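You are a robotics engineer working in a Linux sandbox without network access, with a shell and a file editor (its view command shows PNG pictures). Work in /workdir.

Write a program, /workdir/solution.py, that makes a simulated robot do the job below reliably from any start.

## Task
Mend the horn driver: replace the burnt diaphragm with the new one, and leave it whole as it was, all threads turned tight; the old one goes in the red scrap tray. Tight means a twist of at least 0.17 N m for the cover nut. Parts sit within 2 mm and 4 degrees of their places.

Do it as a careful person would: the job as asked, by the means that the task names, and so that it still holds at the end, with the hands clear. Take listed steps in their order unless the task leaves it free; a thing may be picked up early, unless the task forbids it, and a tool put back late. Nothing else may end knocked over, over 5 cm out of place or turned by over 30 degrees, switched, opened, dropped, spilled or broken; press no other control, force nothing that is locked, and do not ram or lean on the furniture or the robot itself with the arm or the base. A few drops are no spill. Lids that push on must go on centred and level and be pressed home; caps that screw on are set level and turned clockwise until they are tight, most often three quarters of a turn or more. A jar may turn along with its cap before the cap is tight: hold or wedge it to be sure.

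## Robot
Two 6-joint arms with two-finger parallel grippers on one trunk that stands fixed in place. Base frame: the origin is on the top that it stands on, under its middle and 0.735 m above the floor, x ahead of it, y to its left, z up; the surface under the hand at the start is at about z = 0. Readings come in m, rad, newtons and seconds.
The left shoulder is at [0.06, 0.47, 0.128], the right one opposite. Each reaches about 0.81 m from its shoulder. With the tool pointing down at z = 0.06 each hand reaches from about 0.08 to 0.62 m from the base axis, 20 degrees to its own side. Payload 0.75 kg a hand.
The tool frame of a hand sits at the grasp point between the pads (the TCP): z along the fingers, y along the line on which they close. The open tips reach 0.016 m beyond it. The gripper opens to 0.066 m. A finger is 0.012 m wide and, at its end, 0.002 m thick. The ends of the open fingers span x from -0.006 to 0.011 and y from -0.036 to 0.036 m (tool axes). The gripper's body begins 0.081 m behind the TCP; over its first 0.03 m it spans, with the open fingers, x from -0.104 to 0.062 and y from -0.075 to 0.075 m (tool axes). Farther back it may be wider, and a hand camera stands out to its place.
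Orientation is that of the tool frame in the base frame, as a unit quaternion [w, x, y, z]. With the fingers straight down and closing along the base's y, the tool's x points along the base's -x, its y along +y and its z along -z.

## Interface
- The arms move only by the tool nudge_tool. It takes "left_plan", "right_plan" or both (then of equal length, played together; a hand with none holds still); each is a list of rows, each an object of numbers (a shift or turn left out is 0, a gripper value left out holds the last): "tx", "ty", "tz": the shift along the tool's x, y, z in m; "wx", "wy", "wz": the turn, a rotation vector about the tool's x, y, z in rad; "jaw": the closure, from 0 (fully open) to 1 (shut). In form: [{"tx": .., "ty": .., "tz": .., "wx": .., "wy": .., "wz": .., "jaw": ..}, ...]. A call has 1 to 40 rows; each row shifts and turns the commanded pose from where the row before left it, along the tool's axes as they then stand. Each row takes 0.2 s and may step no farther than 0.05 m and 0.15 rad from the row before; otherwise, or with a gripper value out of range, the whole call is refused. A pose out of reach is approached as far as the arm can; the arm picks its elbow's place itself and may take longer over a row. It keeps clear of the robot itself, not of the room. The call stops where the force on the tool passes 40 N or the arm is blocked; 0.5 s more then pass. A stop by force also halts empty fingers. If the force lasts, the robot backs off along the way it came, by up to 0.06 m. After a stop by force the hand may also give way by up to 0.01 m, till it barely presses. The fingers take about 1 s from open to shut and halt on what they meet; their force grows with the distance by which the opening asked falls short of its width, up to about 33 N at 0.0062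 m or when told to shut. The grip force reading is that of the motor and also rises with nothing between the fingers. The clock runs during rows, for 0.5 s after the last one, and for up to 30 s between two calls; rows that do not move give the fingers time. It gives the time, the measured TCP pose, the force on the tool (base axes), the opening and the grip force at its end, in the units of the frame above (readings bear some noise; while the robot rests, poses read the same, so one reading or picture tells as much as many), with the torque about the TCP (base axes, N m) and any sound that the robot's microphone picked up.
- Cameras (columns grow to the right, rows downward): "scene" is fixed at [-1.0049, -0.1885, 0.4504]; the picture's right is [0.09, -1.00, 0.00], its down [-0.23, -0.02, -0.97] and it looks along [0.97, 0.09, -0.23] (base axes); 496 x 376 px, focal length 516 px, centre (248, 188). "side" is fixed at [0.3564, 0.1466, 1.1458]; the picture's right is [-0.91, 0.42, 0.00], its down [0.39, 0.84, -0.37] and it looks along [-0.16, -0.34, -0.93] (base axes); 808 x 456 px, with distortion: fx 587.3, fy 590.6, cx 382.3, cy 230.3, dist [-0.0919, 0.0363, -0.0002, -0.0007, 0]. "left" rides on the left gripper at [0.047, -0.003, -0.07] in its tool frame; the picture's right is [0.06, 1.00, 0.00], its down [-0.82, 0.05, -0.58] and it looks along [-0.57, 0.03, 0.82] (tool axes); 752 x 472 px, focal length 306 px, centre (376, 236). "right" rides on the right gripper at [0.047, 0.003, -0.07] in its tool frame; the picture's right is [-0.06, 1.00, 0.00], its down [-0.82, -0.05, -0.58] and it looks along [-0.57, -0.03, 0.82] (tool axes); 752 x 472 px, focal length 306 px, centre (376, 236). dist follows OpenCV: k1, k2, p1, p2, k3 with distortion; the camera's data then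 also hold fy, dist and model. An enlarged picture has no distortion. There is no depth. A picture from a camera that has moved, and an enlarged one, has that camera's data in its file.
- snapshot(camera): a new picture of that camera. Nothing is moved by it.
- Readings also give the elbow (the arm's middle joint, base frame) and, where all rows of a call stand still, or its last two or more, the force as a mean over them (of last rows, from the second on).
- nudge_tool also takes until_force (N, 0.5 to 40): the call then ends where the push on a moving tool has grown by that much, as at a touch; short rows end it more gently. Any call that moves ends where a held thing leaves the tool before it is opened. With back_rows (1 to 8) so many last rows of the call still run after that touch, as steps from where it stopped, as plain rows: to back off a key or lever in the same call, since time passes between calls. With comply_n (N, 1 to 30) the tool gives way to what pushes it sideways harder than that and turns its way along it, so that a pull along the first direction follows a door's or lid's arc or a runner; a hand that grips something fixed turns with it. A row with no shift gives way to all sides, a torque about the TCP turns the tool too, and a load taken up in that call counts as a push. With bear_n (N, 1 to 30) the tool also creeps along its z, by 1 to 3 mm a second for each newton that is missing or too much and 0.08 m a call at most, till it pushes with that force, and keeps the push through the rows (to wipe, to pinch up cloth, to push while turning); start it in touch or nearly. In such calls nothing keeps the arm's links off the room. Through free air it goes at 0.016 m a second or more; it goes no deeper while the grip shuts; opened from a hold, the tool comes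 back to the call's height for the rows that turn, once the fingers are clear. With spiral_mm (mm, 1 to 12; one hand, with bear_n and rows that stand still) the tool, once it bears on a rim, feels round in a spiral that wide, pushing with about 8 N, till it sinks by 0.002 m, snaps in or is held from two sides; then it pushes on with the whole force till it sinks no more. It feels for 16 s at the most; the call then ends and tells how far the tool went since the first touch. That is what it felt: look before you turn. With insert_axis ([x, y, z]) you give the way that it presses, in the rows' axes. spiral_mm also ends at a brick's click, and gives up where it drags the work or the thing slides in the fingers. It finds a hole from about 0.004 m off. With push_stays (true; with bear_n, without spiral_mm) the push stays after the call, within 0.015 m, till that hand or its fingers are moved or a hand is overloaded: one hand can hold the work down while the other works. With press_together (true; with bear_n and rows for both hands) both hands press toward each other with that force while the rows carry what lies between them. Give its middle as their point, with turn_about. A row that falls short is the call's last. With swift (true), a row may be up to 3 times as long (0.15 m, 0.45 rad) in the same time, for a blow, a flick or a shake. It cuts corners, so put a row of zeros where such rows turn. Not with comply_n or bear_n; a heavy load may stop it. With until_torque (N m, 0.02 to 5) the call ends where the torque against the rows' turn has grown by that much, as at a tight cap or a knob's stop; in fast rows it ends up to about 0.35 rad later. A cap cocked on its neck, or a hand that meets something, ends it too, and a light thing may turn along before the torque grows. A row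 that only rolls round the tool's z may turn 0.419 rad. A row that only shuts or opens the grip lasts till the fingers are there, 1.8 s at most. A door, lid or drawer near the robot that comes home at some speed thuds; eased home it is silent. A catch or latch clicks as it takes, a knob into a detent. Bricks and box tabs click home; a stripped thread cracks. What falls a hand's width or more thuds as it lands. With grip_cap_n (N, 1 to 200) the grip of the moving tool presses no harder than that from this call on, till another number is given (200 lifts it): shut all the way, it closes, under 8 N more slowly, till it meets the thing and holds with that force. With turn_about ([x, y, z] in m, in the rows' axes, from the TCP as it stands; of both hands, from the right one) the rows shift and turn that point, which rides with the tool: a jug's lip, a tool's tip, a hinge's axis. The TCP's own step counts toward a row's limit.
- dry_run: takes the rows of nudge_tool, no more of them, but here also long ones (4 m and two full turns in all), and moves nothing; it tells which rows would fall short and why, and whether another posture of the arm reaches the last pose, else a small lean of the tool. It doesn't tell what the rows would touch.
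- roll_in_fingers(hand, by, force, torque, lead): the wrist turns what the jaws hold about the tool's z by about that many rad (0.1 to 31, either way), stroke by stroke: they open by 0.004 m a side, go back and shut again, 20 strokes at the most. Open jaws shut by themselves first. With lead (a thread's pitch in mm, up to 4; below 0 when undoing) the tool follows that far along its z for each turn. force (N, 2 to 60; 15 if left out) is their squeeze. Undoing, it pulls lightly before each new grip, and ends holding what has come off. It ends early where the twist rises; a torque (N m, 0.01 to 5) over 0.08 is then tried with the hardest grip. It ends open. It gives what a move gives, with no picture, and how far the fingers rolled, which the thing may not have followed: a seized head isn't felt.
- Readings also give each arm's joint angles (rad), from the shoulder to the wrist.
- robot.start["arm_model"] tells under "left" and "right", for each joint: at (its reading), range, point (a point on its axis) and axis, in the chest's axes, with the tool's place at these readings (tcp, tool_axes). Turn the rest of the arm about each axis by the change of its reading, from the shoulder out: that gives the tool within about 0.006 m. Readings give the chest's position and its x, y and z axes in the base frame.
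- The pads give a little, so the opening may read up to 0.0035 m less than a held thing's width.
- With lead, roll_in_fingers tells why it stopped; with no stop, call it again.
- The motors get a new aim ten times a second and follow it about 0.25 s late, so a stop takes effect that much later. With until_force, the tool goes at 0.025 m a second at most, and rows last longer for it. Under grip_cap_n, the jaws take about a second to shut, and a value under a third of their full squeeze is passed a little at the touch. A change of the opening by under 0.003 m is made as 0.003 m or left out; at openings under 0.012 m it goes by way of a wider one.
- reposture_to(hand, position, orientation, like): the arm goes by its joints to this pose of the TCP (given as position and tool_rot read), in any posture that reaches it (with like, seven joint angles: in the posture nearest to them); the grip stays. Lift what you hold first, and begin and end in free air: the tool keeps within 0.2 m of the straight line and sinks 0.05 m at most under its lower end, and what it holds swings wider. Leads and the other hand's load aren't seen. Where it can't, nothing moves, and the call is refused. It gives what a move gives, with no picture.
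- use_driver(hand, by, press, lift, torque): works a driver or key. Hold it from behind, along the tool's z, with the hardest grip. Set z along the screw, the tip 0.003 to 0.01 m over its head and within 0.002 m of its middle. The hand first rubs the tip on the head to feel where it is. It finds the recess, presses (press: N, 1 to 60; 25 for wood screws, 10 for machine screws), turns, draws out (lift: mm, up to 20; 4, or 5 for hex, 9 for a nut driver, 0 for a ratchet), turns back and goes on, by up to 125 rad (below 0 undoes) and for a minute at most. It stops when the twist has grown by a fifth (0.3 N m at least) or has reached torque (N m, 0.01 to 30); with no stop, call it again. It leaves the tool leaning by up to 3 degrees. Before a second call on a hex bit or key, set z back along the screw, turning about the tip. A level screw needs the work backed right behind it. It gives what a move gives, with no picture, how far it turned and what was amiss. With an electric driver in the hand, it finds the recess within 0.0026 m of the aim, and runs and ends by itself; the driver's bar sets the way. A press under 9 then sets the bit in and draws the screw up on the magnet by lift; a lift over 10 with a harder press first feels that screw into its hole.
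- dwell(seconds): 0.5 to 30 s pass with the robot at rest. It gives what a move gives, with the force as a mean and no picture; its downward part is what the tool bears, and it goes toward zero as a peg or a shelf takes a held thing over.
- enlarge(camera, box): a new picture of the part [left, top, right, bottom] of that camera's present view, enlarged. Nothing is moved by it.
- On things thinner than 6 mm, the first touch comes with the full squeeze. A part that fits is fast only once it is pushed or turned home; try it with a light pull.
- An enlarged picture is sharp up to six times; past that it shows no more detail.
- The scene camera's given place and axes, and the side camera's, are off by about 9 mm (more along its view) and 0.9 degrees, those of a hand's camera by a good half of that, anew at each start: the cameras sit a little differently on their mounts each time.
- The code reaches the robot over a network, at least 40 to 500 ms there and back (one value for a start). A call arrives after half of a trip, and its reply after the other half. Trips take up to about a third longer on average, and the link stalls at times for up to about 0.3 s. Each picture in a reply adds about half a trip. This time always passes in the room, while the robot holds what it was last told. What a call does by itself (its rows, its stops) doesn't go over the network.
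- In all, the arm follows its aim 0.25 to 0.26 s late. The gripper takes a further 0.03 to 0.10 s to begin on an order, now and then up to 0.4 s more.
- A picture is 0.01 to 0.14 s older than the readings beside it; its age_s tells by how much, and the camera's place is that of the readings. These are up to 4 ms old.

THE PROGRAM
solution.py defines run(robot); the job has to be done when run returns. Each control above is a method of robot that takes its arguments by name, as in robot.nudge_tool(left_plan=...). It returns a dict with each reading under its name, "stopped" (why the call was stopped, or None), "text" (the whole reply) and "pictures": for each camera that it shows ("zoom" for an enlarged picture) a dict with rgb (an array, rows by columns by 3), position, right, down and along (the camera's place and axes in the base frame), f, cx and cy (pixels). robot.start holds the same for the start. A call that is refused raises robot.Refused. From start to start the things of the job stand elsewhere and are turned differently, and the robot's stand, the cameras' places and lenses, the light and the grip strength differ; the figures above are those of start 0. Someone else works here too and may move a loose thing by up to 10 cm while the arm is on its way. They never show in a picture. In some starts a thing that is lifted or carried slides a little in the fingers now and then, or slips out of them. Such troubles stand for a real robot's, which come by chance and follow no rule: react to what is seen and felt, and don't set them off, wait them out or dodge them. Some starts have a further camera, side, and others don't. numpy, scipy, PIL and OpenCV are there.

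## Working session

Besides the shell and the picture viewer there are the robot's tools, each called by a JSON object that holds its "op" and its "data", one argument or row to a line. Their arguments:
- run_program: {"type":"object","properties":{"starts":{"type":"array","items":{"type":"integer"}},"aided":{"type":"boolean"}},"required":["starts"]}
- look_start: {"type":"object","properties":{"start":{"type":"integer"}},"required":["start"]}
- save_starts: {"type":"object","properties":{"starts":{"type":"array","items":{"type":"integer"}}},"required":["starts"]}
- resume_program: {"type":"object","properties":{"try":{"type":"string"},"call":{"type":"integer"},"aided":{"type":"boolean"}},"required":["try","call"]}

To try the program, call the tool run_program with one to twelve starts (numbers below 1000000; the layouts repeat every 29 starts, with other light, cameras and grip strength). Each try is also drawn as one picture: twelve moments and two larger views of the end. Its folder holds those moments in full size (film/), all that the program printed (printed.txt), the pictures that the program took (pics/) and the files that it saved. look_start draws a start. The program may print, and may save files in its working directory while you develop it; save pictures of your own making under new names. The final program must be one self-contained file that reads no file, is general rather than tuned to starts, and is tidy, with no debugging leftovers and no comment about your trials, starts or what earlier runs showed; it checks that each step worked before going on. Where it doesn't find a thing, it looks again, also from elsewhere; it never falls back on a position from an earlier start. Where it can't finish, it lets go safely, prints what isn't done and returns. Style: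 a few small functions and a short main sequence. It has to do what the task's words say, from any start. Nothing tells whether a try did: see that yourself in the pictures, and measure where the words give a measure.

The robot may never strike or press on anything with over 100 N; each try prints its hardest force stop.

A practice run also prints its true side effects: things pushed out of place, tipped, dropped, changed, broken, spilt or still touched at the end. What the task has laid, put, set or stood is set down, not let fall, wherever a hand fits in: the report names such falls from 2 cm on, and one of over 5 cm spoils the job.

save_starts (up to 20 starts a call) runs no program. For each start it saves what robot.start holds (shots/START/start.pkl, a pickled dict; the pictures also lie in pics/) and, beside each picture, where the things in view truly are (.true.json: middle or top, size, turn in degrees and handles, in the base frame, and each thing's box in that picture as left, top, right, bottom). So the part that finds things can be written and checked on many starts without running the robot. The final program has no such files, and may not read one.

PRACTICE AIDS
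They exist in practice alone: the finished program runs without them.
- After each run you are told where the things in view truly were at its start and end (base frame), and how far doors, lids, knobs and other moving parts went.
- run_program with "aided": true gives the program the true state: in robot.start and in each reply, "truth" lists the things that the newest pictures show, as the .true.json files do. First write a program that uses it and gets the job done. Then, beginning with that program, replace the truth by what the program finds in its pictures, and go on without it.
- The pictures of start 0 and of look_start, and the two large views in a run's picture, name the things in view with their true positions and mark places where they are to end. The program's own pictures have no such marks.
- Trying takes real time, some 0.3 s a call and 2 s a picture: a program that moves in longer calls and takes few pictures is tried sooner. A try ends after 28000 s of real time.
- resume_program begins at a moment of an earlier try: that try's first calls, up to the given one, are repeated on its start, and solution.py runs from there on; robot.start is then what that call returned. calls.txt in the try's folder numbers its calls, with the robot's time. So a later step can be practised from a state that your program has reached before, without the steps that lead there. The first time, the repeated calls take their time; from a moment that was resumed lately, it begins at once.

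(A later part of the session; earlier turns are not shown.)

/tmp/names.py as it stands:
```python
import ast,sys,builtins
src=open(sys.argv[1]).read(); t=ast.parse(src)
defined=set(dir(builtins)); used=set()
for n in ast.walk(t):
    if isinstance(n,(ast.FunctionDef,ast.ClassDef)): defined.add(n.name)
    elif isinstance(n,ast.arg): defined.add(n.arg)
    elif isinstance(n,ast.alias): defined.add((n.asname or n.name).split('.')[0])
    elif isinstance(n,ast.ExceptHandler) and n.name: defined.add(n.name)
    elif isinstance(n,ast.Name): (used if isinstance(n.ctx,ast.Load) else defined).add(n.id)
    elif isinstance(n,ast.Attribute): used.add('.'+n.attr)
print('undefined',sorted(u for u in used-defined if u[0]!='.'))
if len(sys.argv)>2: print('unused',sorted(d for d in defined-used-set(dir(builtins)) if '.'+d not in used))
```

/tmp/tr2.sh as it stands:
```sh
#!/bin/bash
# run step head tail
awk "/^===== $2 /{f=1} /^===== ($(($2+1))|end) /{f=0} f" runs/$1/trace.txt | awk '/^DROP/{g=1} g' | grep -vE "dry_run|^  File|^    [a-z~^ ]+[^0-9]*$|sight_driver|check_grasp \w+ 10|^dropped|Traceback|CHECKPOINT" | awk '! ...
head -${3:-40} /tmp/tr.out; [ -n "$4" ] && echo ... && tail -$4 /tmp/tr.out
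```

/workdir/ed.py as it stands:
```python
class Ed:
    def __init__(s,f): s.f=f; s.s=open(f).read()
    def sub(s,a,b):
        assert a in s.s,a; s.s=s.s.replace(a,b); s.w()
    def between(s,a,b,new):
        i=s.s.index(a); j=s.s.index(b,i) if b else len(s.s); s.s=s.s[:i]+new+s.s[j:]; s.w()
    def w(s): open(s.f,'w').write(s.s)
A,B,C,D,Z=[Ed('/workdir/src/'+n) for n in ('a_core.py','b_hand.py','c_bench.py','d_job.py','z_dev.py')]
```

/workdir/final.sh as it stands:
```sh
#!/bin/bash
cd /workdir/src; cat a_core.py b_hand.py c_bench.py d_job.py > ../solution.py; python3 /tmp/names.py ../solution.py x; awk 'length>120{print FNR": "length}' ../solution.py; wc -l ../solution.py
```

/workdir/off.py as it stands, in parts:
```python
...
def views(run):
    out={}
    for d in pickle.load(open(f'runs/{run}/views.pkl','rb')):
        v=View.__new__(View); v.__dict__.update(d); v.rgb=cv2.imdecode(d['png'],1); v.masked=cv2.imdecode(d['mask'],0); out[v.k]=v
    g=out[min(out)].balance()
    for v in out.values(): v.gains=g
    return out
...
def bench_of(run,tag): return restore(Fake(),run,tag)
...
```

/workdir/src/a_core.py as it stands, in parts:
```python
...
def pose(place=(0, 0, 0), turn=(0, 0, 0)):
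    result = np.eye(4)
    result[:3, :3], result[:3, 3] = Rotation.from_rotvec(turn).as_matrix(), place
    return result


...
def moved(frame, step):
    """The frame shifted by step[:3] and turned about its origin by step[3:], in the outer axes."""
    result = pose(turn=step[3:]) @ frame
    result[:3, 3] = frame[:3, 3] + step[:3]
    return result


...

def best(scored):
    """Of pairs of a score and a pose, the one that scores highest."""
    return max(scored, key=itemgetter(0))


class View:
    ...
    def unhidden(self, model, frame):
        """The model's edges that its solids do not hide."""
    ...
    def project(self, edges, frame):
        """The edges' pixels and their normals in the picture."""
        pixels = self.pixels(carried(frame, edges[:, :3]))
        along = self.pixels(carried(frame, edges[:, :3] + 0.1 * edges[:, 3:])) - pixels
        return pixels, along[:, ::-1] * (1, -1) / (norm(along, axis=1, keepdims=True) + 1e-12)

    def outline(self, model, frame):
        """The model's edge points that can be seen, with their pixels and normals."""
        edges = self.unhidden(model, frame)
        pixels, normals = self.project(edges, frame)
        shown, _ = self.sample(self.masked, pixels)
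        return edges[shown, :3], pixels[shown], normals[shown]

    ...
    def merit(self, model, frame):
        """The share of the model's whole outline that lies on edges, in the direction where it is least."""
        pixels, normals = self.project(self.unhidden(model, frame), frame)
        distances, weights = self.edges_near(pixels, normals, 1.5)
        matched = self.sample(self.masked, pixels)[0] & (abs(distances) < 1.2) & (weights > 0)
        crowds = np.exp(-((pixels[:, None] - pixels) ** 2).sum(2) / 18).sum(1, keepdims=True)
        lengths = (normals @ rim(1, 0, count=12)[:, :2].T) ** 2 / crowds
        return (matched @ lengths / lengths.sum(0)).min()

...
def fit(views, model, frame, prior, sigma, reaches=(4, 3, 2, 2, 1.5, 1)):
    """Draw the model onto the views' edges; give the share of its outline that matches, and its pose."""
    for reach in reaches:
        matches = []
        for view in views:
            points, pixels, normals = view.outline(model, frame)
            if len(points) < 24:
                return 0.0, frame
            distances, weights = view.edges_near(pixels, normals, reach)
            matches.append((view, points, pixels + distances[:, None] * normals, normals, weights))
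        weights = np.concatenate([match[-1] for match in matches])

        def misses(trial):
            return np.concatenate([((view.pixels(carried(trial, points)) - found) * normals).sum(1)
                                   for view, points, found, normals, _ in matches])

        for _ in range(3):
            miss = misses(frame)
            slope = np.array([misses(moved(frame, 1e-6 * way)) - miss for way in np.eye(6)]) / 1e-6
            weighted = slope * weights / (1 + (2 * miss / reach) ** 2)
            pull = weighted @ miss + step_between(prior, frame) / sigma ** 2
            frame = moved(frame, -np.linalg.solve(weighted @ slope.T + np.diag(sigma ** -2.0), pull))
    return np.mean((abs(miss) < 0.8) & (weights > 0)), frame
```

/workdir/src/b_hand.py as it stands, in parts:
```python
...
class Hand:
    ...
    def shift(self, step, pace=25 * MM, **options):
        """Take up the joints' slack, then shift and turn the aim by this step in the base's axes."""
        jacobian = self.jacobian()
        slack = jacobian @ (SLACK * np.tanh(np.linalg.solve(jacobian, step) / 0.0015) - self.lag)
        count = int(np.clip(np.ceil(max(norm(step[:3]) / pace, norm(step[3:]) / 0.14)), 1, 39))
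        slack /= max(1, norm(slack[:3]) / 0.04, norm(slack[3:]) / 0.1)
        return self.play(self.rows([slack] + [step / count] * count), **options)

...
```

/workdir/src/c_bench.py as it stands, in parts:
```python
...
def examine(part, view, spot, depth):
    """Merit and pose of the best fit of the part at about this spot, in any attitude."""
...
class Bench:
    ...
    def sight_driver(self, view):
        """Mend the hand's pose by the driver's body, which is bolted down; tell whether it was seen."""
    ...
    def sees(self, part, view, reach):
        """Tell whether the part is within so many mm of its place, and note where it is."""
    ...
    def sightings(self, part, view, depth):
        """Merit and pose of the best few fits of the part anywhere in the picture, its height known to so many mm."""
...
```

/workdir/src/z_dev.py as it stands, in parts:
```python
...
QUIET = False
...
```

```bash
cd /workdir && sed -i '1i ===== 1 x\nDROP' runs/034_start308/trace.txt; bash /tmp/tr2.sh 034_start308 1 500 | grep -vE "inspect|recover|reach_for|sighting.* 0.6" | cut -c1-105 | head -75; uptime
```

```text
DROP
RESUME ('033_start308', 1, 82)
 84 sees NUT 15 0.31  [ 175.97 -111.62 63.45]
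100 travel.4 [116.05 -84.51 179.78] yaw -17 lean 1 gap 0.0659
 sighting 114 first nut 0.8 tilt 179 [279, -1, 8]
116 find first nut.0 [ 132.16 -154.71 180.24] yaw 43 lean 3 gap 0.0659
124 travel.2 [264.86 -15.71 58.44] yaw 45 lean 25 gap 0.0359
 125 sees NUT 20 0.87  [286.31 -5.56 14.95]
136 travel.8 [258.46 -10.91 51.84] yaw -166 lean 38 gap 0.0359
 137 sees NUT 20 0.95  [283.37 -10.39 9.83]
 139 sees NUT 5 0.85  [283.23 -8.68 9.45]
 144 sees NUT 4 0.76  [282.85 -7.65 9.89]
148 grip first nut.3 [277.66 -9.91 14.84] yaw -165 lean 36 gap 0.0222
 150 check_grasp NUT 4 0.62  [284.85 -8.28 29.59]
the first nut sits askew in the fingers
 ! 156 stopped in row 5 (right hand): the held thing left the tool; the commanded pose is now the measure
156 travel RAISED Mishap('the part slipped out').0 [279.26 -11.41 125.94] yaw -166 lean 36 gap 0.0
156 set_down RAISED Mishap('the part slipped out').0 [279.26 -11.41 125.94] yaw -166 lean 36 gap 0.0
the part slipped out
 159 sees NUT 15 0.21  [281.15 -6.74 11.08]
174 travel.6 [232.05 -30.2 183.9 ] yaw -168 lean 0 gap 0.0659
 sighting 175 first nut 0.96 tilt 179 [239, 38, 7]
176 find first nut.6 [230.34 -30.94 184.14] yaw -168 lean 0 gap 0.0659
186 travel.3 [206.14 24.76 49.94] yaw 25 lean 46 gap 0.0359
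 187 sees NUT 20 0.84  [244.2 26.03 8.98]
199 travel.6 [225.94 15.46 50.94] yaw -151 lean 25 gap 0.0359
 200 sees NUT 20 0.9  [242.52 34.13 12.26]
 202 sees NUT 5 0.95  [242.06 35.15 12.31]
 207 sees NUT 4 0.81  [241.68 36.18 12.09]
211 grip first nut.2 [238.44 34.16 17.84] yaw -150 lean 24 gap 0.0222
 213 check_grasp NUT 4 0.73  [243.51 37.03 29.03]
the first nut sits askew in the fingers
225 travel.5 [118.74 58.76 52.34] yaw 120 lean 46 gap 0.0222
 226 check_grasp NUT 4 0.78  [117.02 61.55 46.78]
 229 check_grasp NUT 4 0.33  [122.11 64.65 12.67]
 232 sees NUT 10 0.58  [112.31 68.79 10.6 ]
232 set_down RAISED Mishap('the first nut did not stay as it was put').4 [139.04 14.46 24.94] yaw 121 lea
the first nut did not stay as it was put
 234 sees NUT 15 0.58  [112.47 68.71 10.76]
245 travel.5 [120.14 52.66 62.74] yaw 116 lean 12 gap 0.0363
 246 sees NUT 20 0.33  [103. 58.68 13.3 ]
 sighting 250 first nut 0.82 tilt 91 [102, 52, 11]
252 find first nut.9 [137.14 16.66 152.54] yaw 116 lean 1 gap 0.0659
261 travel.4 [104.14 45.56 60.34] yaw -64 lean 12 gap 0.0359
 262 sees NUT 20 0.68  [110.03 44.42 -10.62]
267 travel.1 [111.44 46.76 62.84] yaw -66 lean 12 gap 0.0359
 268 sees NUT 20 0.67  [110.37 48.76 15.99]
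 270 sees NUT 5 0.59  [109.56 46.06 5.14]
 275 sees NUT 4 0.55  [110.18 44.14 -0.47]
 ! 277 stopped in row 3 (right hand): the force on the tool passed its limit at 47 N (the readings are fr
the hand met something
 279 sees NUT 15 0.55  [110.72 43.68 -1.79]
289 travel.6 [117.14 32.16 42.84] yaw -65 lean 25 gap 0.0359
 290 sees NUT 20 0.33  [111.14 52.31 -4.79]
307 travel.9 [128.37 20.92 178.76] yaw -66 lean 1 gap 0.0659
320 travel.0 [ 85.58 -35.39 181.28] yaw -6 lean 0 gap 0.0659
346 travel.0 [ 184.12 -107.86 180.14] yaw 114 lean 0 gap 0.0659
348 find first nut.0 [ 183.61 -109.06 180.45] yaw 114 lean 1 gap 0.0659
357 travel.2 [112.81 40.14 66.35] yaw 117 lean 25 gap 0.0359
 358 sees NUT 20 0.89  [113.52 49.46 16.3 ]
363 travel.6 [118.21 39.54 63.95] yaw 115 lean 25 gap 0.0359
 364 sees NUT 20 0.9  [113.39 49.71 15.83]
 366 sees NUT 5 0.84  [112.63 49.26 15.26]
 371 sees NUT 4 0.8  [111.97 48.85 15.32]
376 grip first nut.3 [109.51 53.04 25.85] yaw 115 lean 25 gap 0.0222
 378 check_grasp NUT 4 0.77  [110.79 46.3 29.32]
the first nut sits askew in the fingers
384 travel.3 [125.41 48.04 51.05] yaw 116 lean 46 gap 0.0222
 385 check_grasp NUT 4 0.65  [126.14 47.68 39.94]
 389 check_grasp NUT 4 0.27  [125.03 47.31 9. ]
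 392 sees NUT 10 0.27  [131.92 34.94 8.44]
392 set_down RAISED Mishap('the first nut did not stay as it was put').4 [142.01 6.04 23.45] yaw 115 lean
the first nut did not stay as it was put
 if not bench.sees(part, bench.overlook(), 15):
 wide = view.locate(body, place, 24, 10, spread(15, 10, 3, 3), turns(UP, 6, 2))
 23:12:17 up 16:33,  0 users,  load average: 0.06, 0.17, 0.13
```

```bash
cd /workdir && tail -32 runs/034_start308/trace.txt | cut -c1-150; grep -lE "^(ValueError|IndexError|cv2.error|numpy|TypeError|ZeroDiv|KeyError|AttributeError)" runs/*/trace.txt
```

```text
  File "solution.py", line 1331, in move
    recover(bench, part)
    ~~~~~~~^^^^^^^^^^^^^
  File "solution.py", line 1436, in g
    try: out = f(*a, **k)
               ~^^^^^^^^^
  File "solution.py", line 1322, in recover
    if not bench.sees(part, bench.overlook(), 15):
                            ~~~~~~~~~~~~~~^^
  File "solution.py", line 878, in overlook
    self.sight_driver(view)
    ~~~~~~~~~~~~~~~~~^^^^^^
  File "solution.py", line 808, in sight_driver
    wide = view.locate(body, place, 24, 10, spread(15, 10, 3, 3), turns(UP, 6, 2))
  File "solution.py", line 1411, in _spy_locate
    m, f = _locate(self, model, guess, flat, *a, **k); who = sys._getframe(1).f_code.co_name
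           ~~~~~~~^^^^^^^^^^^^^^^^^^^^^^^^^^^^^^^^^^^
  File "solution.py", line 449, in locate
    start = self.search(model, [start @ spin for spin in spins], grid(pitch, 0, pitch))
  File "solution.py", line 443, in search
    return best(self.best_shift(model, frame, batch) for frame in frames for batch in batches)[1]
           ~~~~^^^^^^^^^^^^^^^^^^^^^^^^^^^^^^^^^^^^^^^^^^^^^^^^^^^^^^^^^^^^^^^^^^^^^^^^^^^^^^^
  File "solution.py", line 316, in best
    return max(scored, key=itemgetter(0))
  File "solution.py", line 443, in <genexpr>
    return best(self.best_shift(model, frame, batch) for frame in frames for batch in batches)[1]
                ~~~~~~~~~~~~~~~^^^^^^^^^^^^^^^^^^^^^
  File "solution.py", line 435, in best_shift
    grain = cv2.remap(self.grain, right * zoom + middle[0], down * zoom + middle[1], cv2.INTER_NEAREST)
cv2.error: OpenCV(4.12.0) /io/opencv/modules/imgproc/src/imgwarp.cpp:1703: error: (-215:Assertion failed) !_map1.empty() in function 'remap'

RESULT 1 first nut FAIL 474 s [131.  45.  13.] 66 [([0.122, 0.03, 0.007], 0), ([0.247, -0.176, 0.072], 0)]
runs/020_start31/trace.txt
runs/020_start41/trace.txt
runs/020_start52/trace.txt
runs/020_start63/trace.txt
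runs/020_start74/trace.txt
runs/020_start85/trace.txt
runs/034_start308/trace.txt
```

```bash
cd /workdir && cat > /tmp/e5.py <<'EOF'
from ed import *
A.sub('''        pixels, normals = self.project(self.unhidden(model, frame), frame)
        distances''','''        pixels, normals = self.project(self.unhidden(model, frame), frame)
        if len(pixels) < FEW:
            return 0.0
        distances''')
A.sub('''        edges = self.unhidden(model, frame)
        x, y = self.project''','''        edges = self.unhidden(model, frame)
        if len(edges) < FEW:
            return 0.0, frame
        x, y = self.project''')
A.sub('''            if len(points) < 24:''','''            if len(points) < 4 * FEW:''')
A.sub('''def best(scored):''','''FEW = 6                                                   # fewer edge points than this tell nothing


def best(scored):''')
B.sub('''        jacobian = self.jacobian()
        slack = ''','''        if norm(step[3:]) > 5:                            # too far for the rows of one call
            return self.shift(step / 2, pace, **options) or self.shift(step / 2, pace, **options)
        jacobian = self.jacobian()
        slack = ''')
EOF
PYTHONPATH=. python3 /tmp/e5.py; ./final.sh; export OMP_NUM_THREADS=1; cat > /tmp/fuzz.py <<'EOF'
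exec(open('off.py').read()); QUIET=True
import warnings; warnings.simplefilter('error')
rng=np.random.default_rng(0); run='033_start309'; V=views(run); b=bench_of(run,3); ks=list(V); errs={}; t=time.time(); n=0
while time.time()-t<150:
    v=V[ks[rng.integers(len(ks))]]; v.gains=b.hand.gains; part=b.parts[rng.integers(6)]; n+=1; mode=rng.integers(4)
    cam=v.camera.copy(); keep_place=part.place
    try:
        if mode==0:
            part.place=pose(v.camera[:3,3]+rng.normal(size=3)*rng.choice([0.005,0.03,0.2]),rng.normal(size=3)); b.sees(part,v,rng.choice([4,15,20])); v.merit(part.model,part.place); b.sight_driver(v)
        elif mode==1:
            v.camera=pose(b.driver.place[:3,3]+rng.normal(size=3)*0.05,rng.normal(size=3)); b.sight_driver(v)
        elif mode==2:
            examine(part,v,np.r_[v.camera[:2,3]+rng.normal(size=2)*rng.choice([0.01,0.2]),rng.choice([0,0.06])],6)
        else:
            v.camera=moved(v.camera,rng.normal(size=6)*(.03,.03,.05,.7,.7,.7)); list(islice(b.sightings(part,v,6),2))
    except Exception as e:
        tb=traceback.extract_tb(e.__traceback__); key=(int(mode),type(e).__name__,str(e)[:60],tb[-1].name,tb[-2].name); errs[key]=errs.get(key,0)+1
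    v.camera=cam; part.place=keep_place; b.hand.error=np.zeros(6)
print(n,errs)
EOF
python3 /tmp/fuzz.py
```

```text
undefined []
unused ['_', '__init__', 'run']
1381 ../solution.pyException ignored in: <_io.FileIO name='runs/033_start309/views.pkl' mode='rb' closefd=True>
Traceback (most recent call last):
  File "<string>", line 6, in views
ResourceWarning: unclosed file <_io.BufferedReader name='runs/033_start309/views.pkl'>
Exception ignored in: <_io.FileIO name='/workdir/runs/033_start309/ck_3.pkl' mode='rb' closefd=True>
Traceback (most recent call last):
  File "<string>", line 1457, in restore
ResourceWarning: unclosed file <_io.BufferedReader name='/workdir/runs/033_start309/ck_3.pkl'>
bash:  3272 Killed                     python3 /tmp/fuzz.py
```

```bash
cd /workdir && ls && wc -l solution.py src/* && cat /tmp/fuzz.py
```

```text
V.pkl
V2.pkl
ba.py
body.py
devlib.py
drv.pkl
drv0.py
ed.py
final.sh
fing.pkl
fing0.py
fing1.py
fit0.py
jl.py
lag.py
mk.sh
mont.py
off.py
old
pics
runs
shots
solution.py
src
start0
v
  1381 solution.py
   482 src/a_core.py
   221 src/b_hand.py
   306 src/c_bench.py
   372 src/d_job.py
    56 src/t10.py
    27 src/t11.py
    40 src/t12.py
    31 src/t13.py
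    30 src/t14.py
    11 src/t15.py
    35 src/t16.py
     7 src/t7.py
    12 src/t8.py
     9 src/t9.py
    90 src/z_dev.py
  3110 total
exec(open('off.py').read()); QUIET=True
import warnings; warnings.simplefilter('error')
rng=np.random.default_rng(0); run='033_start309'; V=views(run); b=bench_of(run,3); ks=list(V); errs={}; t=time.time(); n=0
while time.time()-t<150:
    v=V[ks[rng.integers(len(ks))]]; v.gains=b.hand.gains; part=b.parts[rng.integers(6)]; n+=1; mode=rng.integers(4)
    cam=v.camera.copy(); keep_place=part.place
    try:
        if mode==0:
            part.place=pose(v.camera[:3,3]+rng.normal(size=3)*rng.choice([0.005,0.03,0.2]),rng.normal(size=3)); b.sees(part,v,rng.choice([4,15,20])); v.merit(part.model,part.place); b.sight_driver(v)
        elif mode==1:
            v.camera=pose(b.driver.place[:3,3]+rng.normal(size=3)*0.05,rng.normal(size=3)); b.sight_driver(v)
        elif mode==2:
            examine(part,v,np.r_[v.camera[:2,3]+rng.normal(size=2)*rng.choice([0.01,0.2]),rng.choice([0,0.06])],6)
        else:
            v.camera=moved(v.camera,rng.normal(size=6)*(.03,.03,.05,.7,.7,.7)); list(islice(b.sightings(part,v,6),2))
    except Exception as e:
        tb=traceback.extract_tb(e.__traceback__); key=(int(mode),type(e).__name__,str(e)[:60],tb[-1].name,tb[-2].name); errs[key]=errs.get(key,0)+1
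    v.camera=cam; part.place=keep_place; b.hand.error=np.zeros(6)
print(n,errs)
```

```bash
cd /workdir && cat src/a_core.py
```

```text
"""Mend a horn driver with the right hand: swap the burnt diaphragm for the new one.

The arm's readings are off by millimetres and degrees, so edge models of the fingers, the driver
and its parts are fitted to the hand camera's pictures, and the hand is steered by those fits.
Poses are 4 x 4 matrices in the base frame, lengths are in metres and angles in radians.
"""
from collections import namedtuple
from contextlib import suppress
from functools import cached_property, partial
from itertools import chain, islice, product
from operator import itemgetter

import cv2
import numpy as np
from numpy.linalg import inv, norm
from scipy.ndimage import distance_transform_edt
from scipy.spatial.transform import Rotation

MM, DEG, UP = 0.001, np.pi / 180, (0, 0, 1)


class Trouble(Exception):
    """A step did not work, and trying again did not help."""


class Mishap(Trouble):
    """A step went wrong in a way that another try may mend."""


# ---------------------------------------------------------------- geometry

def pose(place=(0, 0, 0), turn=(0, 0, 0)):
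    result = np.eye(4)
    result[:3, :3], result[:3, 3] = Rotation.from_rotvec(turn).as_matrix(), place
    return result


def yawed(place, yaw):
    return pose(place, (0, 0, yaw))


def hand_down(place, yaw):
    """The tool pointing straight down, its camera looking the way of yaw."""
    return yawed(place, yaw) @ pose(turn=(0, np.pi, 0))


def yaw_of(frame):
    return np.arctan2(-frame[0, 1], frame[1, 1])


def plumb(tool, height):
    """The tool at this height, pointing straight down."""
    return hand_down((*tool[:2, 3], height), yaw_of(tool))


def bearing(vector):
    return np.arctan2(vector[1], vector[0])


def wrap(angle):
    return (angle + np.pi) % (2 * np.pi) - np.pi


def moved(frame, step):
    """The frame shifted by step[:3] and turned about its origin by step[3:], in the outer axes."""
    result = pose(turn=step[3:]) @ frame
    result[:3, 3] = frame[:3, 3] + step[:3]
    return result


def raised(frame, height):
    return pose((0, 0, height)) @ frame


def step_between(start, end):
    return np.r_[end[:3, 3] - start[:3, 3], Rotation.from_matrix(end[:3, :3] @ start[:3, :3].T).as_rotvec()]


def offset(frame, place):
    """How far the frame lies beside the place and how far above it."""
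    return norm((frame - place)[:2, 3]), (frame - place)[2, 3]


def tilt(frame):
    return np.arccos(frame[2, 2].clip(-1, 1))


def levelled(frame):
    """The frame with its small tilt from straight up or down taken out."""
    return moved(frame, np.r_[0, 0, 0, np.cross(frame[:3, 2], UP) / frame[2, 2]])


def carried(frame, points):
    return np.asarray(points) @ frame[:3, :3].T + frame[:3, 3]


def spread(flat, up, lean, yaw):
    """Standard deviations of a pose: level and upright in mm, lean and yaw in degrees."""
    return np.array([flat * MM, flat * MM, up * MM, lean * DEG, lean * DEG, yaw * DEG])


def grid(flat, up, pitch):
    """Shifts of up to flat to the sides and up to up in height, the latter twice as far apart."""
    sides, heights = [np.arange(-(size // step), size // step + 1) * step
                      for size, step in ((flat, pitch), (up, 2 * pitch))]
    return np.stack(np.meshgrid(sides, sides, heights), -1).reshape(-1, 3)


def turns(axis, reach, pitch):
    """Turns about the axis by up to so many degrees either way."""
    return [pose(turn=np.multiply(axis, angle * DEG)) for angle in np.arange(-reach, reach + 1, pitch)]


def tumbles(pitch):
    """Turns that point the z axis every way, about so many degrees apart."""
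    return [yawed((0, 0, 0), yaw) @ pose(turn=(0, lean, 0)) for lean in np.arange(0, 181, pitch) * DEG
            for yaw in np.linspace(-np.pi, np.pi, int(360 / pitch * np.sin(lean)) + 1, endpoint=False)]


# ---------------------------------------------------------------- shapes, measured in mm

# edges: rows of a point and its tangent; solids: upright cylinders (x, y, radius, foot, top);
# barrel: whether the first of these is truly round, so that its flanks show as edges
Shape = namedtuple("Shape", "edges solids barrel", defaults=[False])


def rim(radius, z, x=0, count=48):
    angles = (np.arange(count) + 0.5) * 2 * np.pi / count
    cos, sin = np.cos(angles), np.sin(angles)
    return np.c_[x + radius * cos, radius * sin, z + 0 * cos, -sin, cos, 0 * cos]


def line(start, end, count):
    start, way = np.array(start), np.subtract(end, start)
    shares = (np.arange(count)[:, None] + 0.5) / count
    return np.c_[start + shares * way, np.tile(way / norm(way), (count, 1))]


def polygon(radius, z, count):
    corners = rim(radius, z, count=count)[:, :3]
    return np.vstack([line(start, end, 4) for start, end in zip(corners, np.roll(corners, 1, 0))])


def mirrored(*edges):
    """These edges with their mirror images in x and in y."""
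    return np.vstack([edge * ((x, y, 1) * 2) for edge in edges for x in (1, -1) for y in (1, -1)])


def shape(edges, solids=(), barrel=False):
    return Shape(np.vstack(edges) * MM, np.reshape(solids, (-1, 5)) * MM, barrel)


def flanks(solid, eye):
    """The edges along a cylinder about the z axis as seen from this point, the more the longer they look."""
    _, _, radius, foot, top = solid
    aside = norm(eye[:2])
    angles = bearing(eye) + np.arccos(radius / max(aside, radius)) * np.array([1, -1])
    heights = np.linspace(foot, top, 2 + int(20 * max(aside - radius, 0) / norm(eye) * (top - foot) / radius))[1:-1]
    return np.reshape([(radius * np.cos(angle), radius * np.sin(angle), z, 0, 0, MM)
                       for angle in angles for z in heights], (-1, 6))


def placed(model, frame):
    """The shape at this frame; solids that lean give way to upright ones around them."""
    x, y, radius, foot, top = model.solids.T
    middles, half = carried(frame, np.c_[x, y, (foot + top) / 2]), (top - foot) / 2
    rise = half * abs(frame[2, 2]) + radius * np.sin(tilt(frame))
    wide = np.hypot(radius, half * np.sin(tilt(frame)))
    return Shape(np.c_[carried(frame, model.edges[:, :3]), model.edges[:, 3:] @ frame[:3, :3].T],
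                 np.c_[middles[:, :2], wide, middles[:, 2:] + np.c_[-rise, rise]])


def joined(*models):
    return Shape(np.vstack([model.edges for model in models]), np.vstack([model.solids for model in models]))


def finger_shape(gap):
    y = gap / MM / 2 - 0.1
    edges = np.vstack([line((6.7, y, 16), (0.1, y, 16.1), 10),
                       line((-2.3, y + 0.2, 14.1), (-19.43, y + 4.99, -33), 24),
                       line((8.64, y + 2.11, 14.8), (13.17, y + 12.25, -8), 20)])
    return shape([edges, edges * ((1, -1, 1) * 2)])


def finger_hull(gap, side):
    corners = [(8.4, 0, 16), (8.4, 1.6, 16), (-1.6, 0, 16), (-27, 7, -54), (-19, 50, -54), (20, 40, -43),
               (16.5, 20, -25)]
    return (np.array(corners) * MM + (0, gap / 2, 0)) * (1, side, 1)


def hand_hull(gap):
    """Points all over the fingers, the camera, the gripper's body and the wrist, in the tool frame."""
    half = gap / MM / 2
    slices = [((-2, 9), half + 2, 16), ((-10, 13), half + 12, -8), ((-17, 17), half + 20, -25),
              ((-22, 20), half + 40, -43), ((30, 66), 22, -62), ((-40, 40), 75, -81), ((-104, 62), 45, -81),
              ((-104, 62), 45, -115), ((-45, 45), 45, -200)]
    return np.array([(x, y, z) for ends, side, z in slices
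                     for x in np.linspace(*ends, 2 + (ends[1] - ends[0]) // 20)
                     for y in np.linspace(-side, side, 5 if z < -50 else 2)]) * MM


BODY = shape([rim(56.04, 60, count=96), rim(60, 21.2, count=60), rim(2, 73.9, 44, 8), rim(2, 73.9, -44, 8),
              rim(4.8, 6.8, 80, 8), rim(4.8, 6.8, -80, 8),
              mirrored(line((67.7, 16, 4.8), (67.7, 58, 4.8), 10), line((0, 61.8, 4.8), (64, 61.8, 4.8), 13),
                       line((89.9, 0, 3.4), (89.9, 10, 3.4), 2), line((70, 12.1, 3.4), (88, 12.1, 3.4), 4))],
             [(0, 0, 59.5, 22, 43), (0, 0, 55.8, 5, 60), (0, 0, 91, 0, 3.4),
              (44, 0, 3.6, 60, 73), (-44, 0, 3.6, 60, 73)])
COVER = shape([rim(16.04, 26.4), rim(25.96, 26), rim(29, 23), rim(29, 0), rim(26, 0),
               *[rim(3.9, z, x, 8) for x in (-44, 44) for z in (0, 6)],
               mirrored(*[line((31, 10.9, z), (53, 10.9, z), 8) for z in (0.5, 6)],
                        *[line((54, 0, z), (54, 9, z), 3) for z in (0.3, 5.8)])],
              [(0, 0, 29, 0, 23), (0, 0, 26, 0, 26)] + [(x, 0, 11, 0.3, 6) for x in (-43, -32, 32, 43)], True)
NUT = shape([rim(3.17, 13, count=24), polygon(12.55, 13, 12), polygon(12.55, 4, 12),
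             rim(6.7, 0, count=16), rim(3, 0, count=24)], [(0, 0, 12.4, 4, 13), (0, 0, 6.5, 0, 13)], True)
DIAPHRAGM = shape([rim(20, 15.75), rim(25, 15.1), rim(25, 7), rim(17, 0)],
                  [(0, 0, 25, 7, 15.1), (0, 0, 17, 0, 15), (0, 0, 12, 15, 22)], True)
TRAY_WALL = mirrored(line((69, 0, 0), (69, 56, 0), 5), line((0, 59, 0), (66, 59, 0), 6))[:, :2]
TRAY = shape([mirrored(line((69, 0, 30), (69, 48, 30), 12), line((0, 59, 30), (58, 59, 30), 14))],
             [(x, y, 7, 0, 29) for x, y in TRAY_WALL] + [(0, 0, 75, 0, 4)])
STAND = shape([np.zeros((0, 6))], [(0, 0, 50, 0, 60), (0, 0, 33, 0, 110), (-25, 0, 30, 0, 170), (-60, 0, 40, 0, 400)])

# where the parts belong on the driver
HALF_TURN = yawed((0, 0, 0), np.pi)
DIAPHRAGM_SEAT, COVER_SEAT = pose((0, 0, 53 * MM)), pose((0, 0, 60 * MM))
NUT_SEATS = [turn @ pose((-44 * MM, 0, 66 * MM)) for turn in (np.eye(4), HALF_TURN)]
DRIVER = joined(BODY, placed(COVER, COVER_SEAT), *[placed(NUT, seat) for seat in NUT_SEATS])


TABLE_HUE = np.array([0.77, 1, 0.85])


def is_red(red, green, blue):
    return red > 1.17 * np.maximum(green, blue)


def is_blue(red, green, blue):
    return (blue > 1.4 * red) & (blue > 1.1 * green)


def is_table(red, green, blue):
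    return (green > 1.13 * red + 2) & (green > 0.95 * blue)


def is_metal(*rgb):
    return ~is_table(*rgb)


def is_burnt(*rgb):
    return ~is_table(*rgb) & ~is_blue(*rgb)


class Part:
    """A thing on the bench, painted in a colour along a ring (radius and height), and where it was last seen.

    The fingers pinch it across width at the height of its waist; it looks the same after a turn by period.
    """

    def __init__(self, name, model, colour, ring, period, width=0, waist=0):
        self.name, self.model, self.colour, self.paint = name, model, colour, rim(*ring, count=12)[:, :3] * MM
        self.period, self.width, self.waist = period, width * MM, waist * MM
        self.coat = 0.35 if width else 0.85               # the least share of the ring that shows the colour
        self.place = self.seat = None
        self.stray, self.tried = False, []                # whether it was last seen from afar; grips that failed

    @property
    def radius(self):
        return max(norm(self.model.solids[:, :2], axis=1) + self.model.solids[:, 2])

    @property
    def spins(self):
        return turns(UP, self.period // 2, 3)

    @cached_property
    def core(self):
        """The shape without what sticks out of the round part that the fingers take."""
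        near = norm(self.model.edges[:, :2], axis=1) < self.width / 2 + MM
        return self.model._replace(edges=self.model.edges[near][::2]) if self.width else self.model

    @property
    def axis(self):
        return np.outer((0, self.model.solids[:, 4].max()), UP)

    def corners(self, frame):
        return carried(frame, np.r_[self.model.edges[::4, :3], self.axis])

    def middle(self, frame):
        return carried(frame, self.axis.mean(0))

    def lying(self, attitude, spot):
        """The pose in which the part, turned like this, has its middle over the spot and its round part rests on it."""
        lowest = carried(attitude, np.r_[self.core.edges[:, :3], self.axis])[:, 2].min()
        return pose(spot - np.r_[self.middle(attitude)[:2], lowest]) @ attitude

    def note(self, seen):
        """Take this pose for the part's place, or the one turned about that looks the same, if that is nearer."""
        about = self.place is not None and abs(wrap(yaw_of(seen) - yaw_of(self.place))) > np.pi / 2
        self.place = seen @ HALF_TURN if about else seen

    def shows_colour(self, view, frame):
        """Whether the picture has the part's colour at this pose; bare metal may mirror any colour."""
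        shown, painted = view.coloured(self.colour, carried(frame, self.paint))
        return self.colour is is_metal or painted.sum() >= self.coat * shown.sum()

    @property
    def sits(self):
        if self.seat is None or self.place is None:
            return False
        beside, above = offset(self.place, self.seat)
        return beside < 2 * MM and abs(above) < 1.5 * MM and tilt(self.place) < 4 * DEG


# ---------------------------------------------------------------- pictures

FEW = 6                                                   # fewer edge points than this tell nothing


def best(scored):
    """Of pairs of a score and a pose, the one that scores highest."""
    return max(scored, key=itemgetter(0))


class View:
    """A picture, with the camera's pose and a mask of what the fingers and their load hide."""

    def __init__(self, picture):
        self.rgb, self.focal = picture["rgb"], picture["f"]
        self.middle = np.array([picture["cx"], picture["cy"]]) - 0.5
        axes = np.c_[picture["right"], picture["down"], picture["along"]]
        self.camera = pose(picture["position"], Rotation.from_matrix(axes).as_rotvec())
        self.masked, self.gains = np.zeros(self.rgb.shape[:2], np.uint8), np.ones(3)

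    def shrunk(self, scale):
        small = View.__new__(View)
        small.rgb, small.masked = [cv2.resize(image, None, fx=scale, fy=scale, interpolation=cv2.INTER_AREA)
                                   for image in (self.rgb, self.masked)]
        small.focal, small.middle, small.camera = self.focal * scale, (self.middle + 0.5) * scale - 0.5, self.camera
        return small

    @cached_property
    def slopes(self):
        smooth = cv2.GaussianBlur(self.rgb.astype(np.float32), (0, 0), 0.7)
        return cv2.Sobel(smooth, -1, 1, 0) / 8, cv2.Sobel(smooth, -1, 0, 1) / 8

    @cached_property
    def grain(self):
        """Cosine and sine of twice the direction across the edge at each pixel, fading where there is none."""
        x, y = self.slopes
        xx, xy, yy = [cv2.GaussianBlur((a * b).sum(2), (0, 0), 1.5) for a, b in ((x, x), (x, y), (y, y))]
        return np.dstack([xx - yy, 2 * xy]) * ((self.masked == 0) / (xx + yy + 30))[..., None]

    def scale(self, point):
        """Pixels to the metre at this point."""
        return self.focal / max(carried(inv(self.camera), point)[2], 30 * MM)

    def pixels(self, points):
        local = carried(inv(self.camera), points)
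        return local[..., :2] / np.maximum(local[..., 2:], MM) * self.focal + self.middle

    def mask(self, points, margin=4):
        hull = cv2.convexHull(self.pixels(points).clip(-20000, 20000).round().astype(np.int32))
        cv2.fillPoly(self.masked, [hull], 1)
        cv2.polylines(self.masked, [hull], True, 1, 2 * margin)
        vars(self).pop("grain", None)

    def sample(self, image, pixels):
        """Which of the pixels show the bench, and the image's values there."""
        inside = ((pixels > 4) & (pixels < np.array(self.masked.shape[::-1]) - 5)).all(-1)
        columns, rows = np.moveaxis(np.where(inside[..., None], pixels, 0).round().astype(int), -1, 0)
        return inside & (self.masked[rows, columns] == 0), image[rows, columns]

    def coloured(self, colour, points):
        """Which of the points are shown, and which are shown in this colour."""
        shown, rgb = self.sample(cv2.blur(self.rgb, (3, 3)), self.pixels(points))
        return shown, shown & colour(*np.moveaxis(rgb * self.gains, -1, 0))

    def balance(self):
        """Gains that undo the camera's colour cast, taking the greenest quarter of the picture for the table."""
        rgb = self.rgb[::4, ::4].reshape(-1, 3).astype(float)
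        table = np.median(rgb[np.argsort(rgb[:, 0] - rgb[:, 1])[:len(rgb) // 4]], 0)
        return TABLE_HUE * table[1] / table

    def unhidden(self, model, frame):
        """The model's edges that its solids do not hide."""
        eye = (self.camera - frame)[:3, 3] @ frame[:3, :3]
        edges = np.r_[model.edges, flanks(model.solids[0], eye)] if model.barrel else model.edges
        solids = model.solids[:, None] + np.array([0, 0, -0.4, 0.2, -0.2]) * MM
        rays, offsets = eye - edges[:, :3], edges[:, :2] - solids[..., :2]
        enter, leave = np.sort([(solids[..., end] - edges[:, 2]) / rays[:, 2] for end in (3, 4)], 0).clip(0, 1)
        nearest = (-(offsets * rays[:, :2]).sum(2) / ((rays[:, :2] ** 2).sum(1) + 1e-12)).clip(enter, leave)
        hidden = (enter < leave) & (norm(offsets + nearest[..., None] * rays[:, :2], axis=2) < solids[..., 2])
        return edges[~hidden.any(0)]

    def project(self, edges, frame):
        """The edges' pixels and their normals in the picture."""
        pixels = self.pixels(carried(frame, edges[:, :3]))
        along = self.pixels(carried(frame, edges[:, :3] + 0.1 * edges[:, 3:])) - pixels
        return pixels, along[:, ::-1] * (1, -1) / (norm(along, axis=1, keepdims=True) + 1e-12)

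    def outline(self, model, frame):
        """The model's edge points that can be seen, with their pixels and normals."""
        edges = self.unhidden(model, frame)
        pixels, normals = self.project(edges, frame)
        shown, _ = self.sample(self.masked, pixels)
        return edges[shown, :3], pixels[shown], normals[shown]

    def edges_near(self, pixels, normals, reach):
        """How far along each normal the likeliest edge lies, and a weight from its contrast."""
        offsets = np.arange(-2 * reach - 1, 2 * reach + 1.01, 0.5)
        tangents = normals[:, ::-1] * (1, -1)
        tracks = [(pixels + k * tangents)[:, None] + offsets[:, None] * normals[:, None] for k in (-1, 0, 1)]
        x, y = [sum(cv2.remap(slope, track.astype(np.float32), None, cv2.INTER_CUBIC) for track in tracks) / 3
                for slope in self.slopes]
        across, along = [norm(x * way[:, None, :1] + y * way[:, None, 1:], axis=2) for way in (normals, tangents)]
        before, here, after = across[:, :-2], across[:, 1:-1], across[:, 2:]
        peaks = (here > before) & (here >= after) & (here > 2 * along[:, 1:-1]) & (here > 2.5)
        merit = peaks * np.sqrt(here) * np.exp(-0.5 * (offsets[1:-1] / reach) ** 2)
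        top = np.arange(len(pixels)), merit.argmax(1)
        bend = np.minimum(before[top] - 2 * here[top] + after[top], -1e-6)
        distances = offsets[1:-1][top[1]] + peaks[top] * 0.25 * (before[top] - after[top]) / bend
        return distances, peaks[top] * np.minimum(here[top] / 15, 1)

    def merit(self, model, frame):
        """The share of the model's whole outline that lies on edges, in the direction where it is least."""
        pixels, normals = self.project(self.unhidden(model, frame), frame)
        if len(pixels) < FEW:
            return 0.0
        distances, weights = self.edges_near(pixels, normals, 1.5)
        matched = self.sample(self.masked, pixels)[0] & (abs(distances) < 1.2) & (weights > 0)
        crowds = np.exp(-((pixels[:, None] - pixels) ** 2).sum(2) / 18).sum(1, keepdims=True)
        lengths = (normals @ rim(1, 0, count=12)[:, :2].T) ** 2 / crowds
        return (matched @ lengths / lengths.sum(0)).min()

    def best_shift(self, model, frame, shifts):
        """How well the model's outline lies along edges at the best of these shifts of the frame, and that pose."""
        edges = self.unhidden(model, frame)
        if len(edges) < FEW:
            return 0.0, frame
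        x, y = self.project(edges, frame)[1].T
        points = np.float32(carried(inv(self.camera) @ frame, edges[:, :3]))
        right, down, along = points.T[:, None] + np.float32(shifts @ self.camera[:3, :3]).T[..., None]
        zoom, middle = np.float32(self.focal) / along.clip(np.float32(MM)), np.float32(self.middle)
        grain = cv2.remap(self.grain, right * zoom + middle[0], down * zoom + middle[1], cv2.INTER_NEAREST)
        pattern = np.float32(np.c_[x * x - y * y, 2 * x * y])
        pattern -= pattern.mean(0)                        # so that a mere straight edge scores nothing
        scores = grain.reshape(len(shifts), -1) @ pattern.ravel() / (norm(pattern) + 1e-6)
        return scores.max(), pose(shifts[scores.argmax()]) @ frame

    def search(self, model, frames, shifts):
        batches = np.array_split(shifts, len(shifts) // 5000 + 1)
        return best(self.best_shift(model, frame, batch) for frame in frames for batch in batches)[1]

    def locate(self, model, guess, flat, up, sigma, spins=(np.eye(4),)):
        """Search within so many mm of the guess and fit the model there; give the share that matches and the pose."""
        pitch = 2.5 * norm((guess - self.camera)[:3, 3]) / self.focal
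        start = self.search(model, [guess], grid(flat * MM, up * MM, pitch))
        start = self.search(model, [start @ spin for spin in spins], grid(pitch, 0, pitch))
        return best(fit([self], model, frame, frame, sigma) for frame in (start, guess))


def fit(views, model, frame, prior, sigma, reaches=(4, 3, 2, 2, 1.5, 1)):
    """Draw the model onto the views' edges; give the share of its outline that matches, and its pose."""
    for reach in reaches:
        matches = []
        for view in views:
            points, pixels, normals = view.outline(model, frame)
            if len(points) < 4 * FEW:
                return 0.0, frame
            distances, weights = view.edges_near(pixels, normals, reach)
            matches.append((view, points, pixels + distances[:, None] * normals, normals, weights))
        weights = np.concatenate([match[-1] for match in matches])

        def misses(trial):
            return np.concatenate([((view.pixels(carried(trial, points)) - found) * normals).sum(1)
                                   for view, points, found, normals, _ in matches])

        for _ in range(3):
            miss = misses(frame)
            slope = np.array([misses(moved(frame, 1e-6 * way)) - miss for way in np.eye(6)]) / 1e-6
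            weighted = slope * weights / (1 + (2 * miss / reach) ** 2)
            pull = weighted @ miss + step_between(prior, frame) / sigma ** 2
            frame = moved(frame, -np.linalg.solve(weighted @ slope.T + np.diag(sigma ** -2.0), pull))
    return np.mean((abs(miss) < 0.8) & (weights > 0)), frame
```

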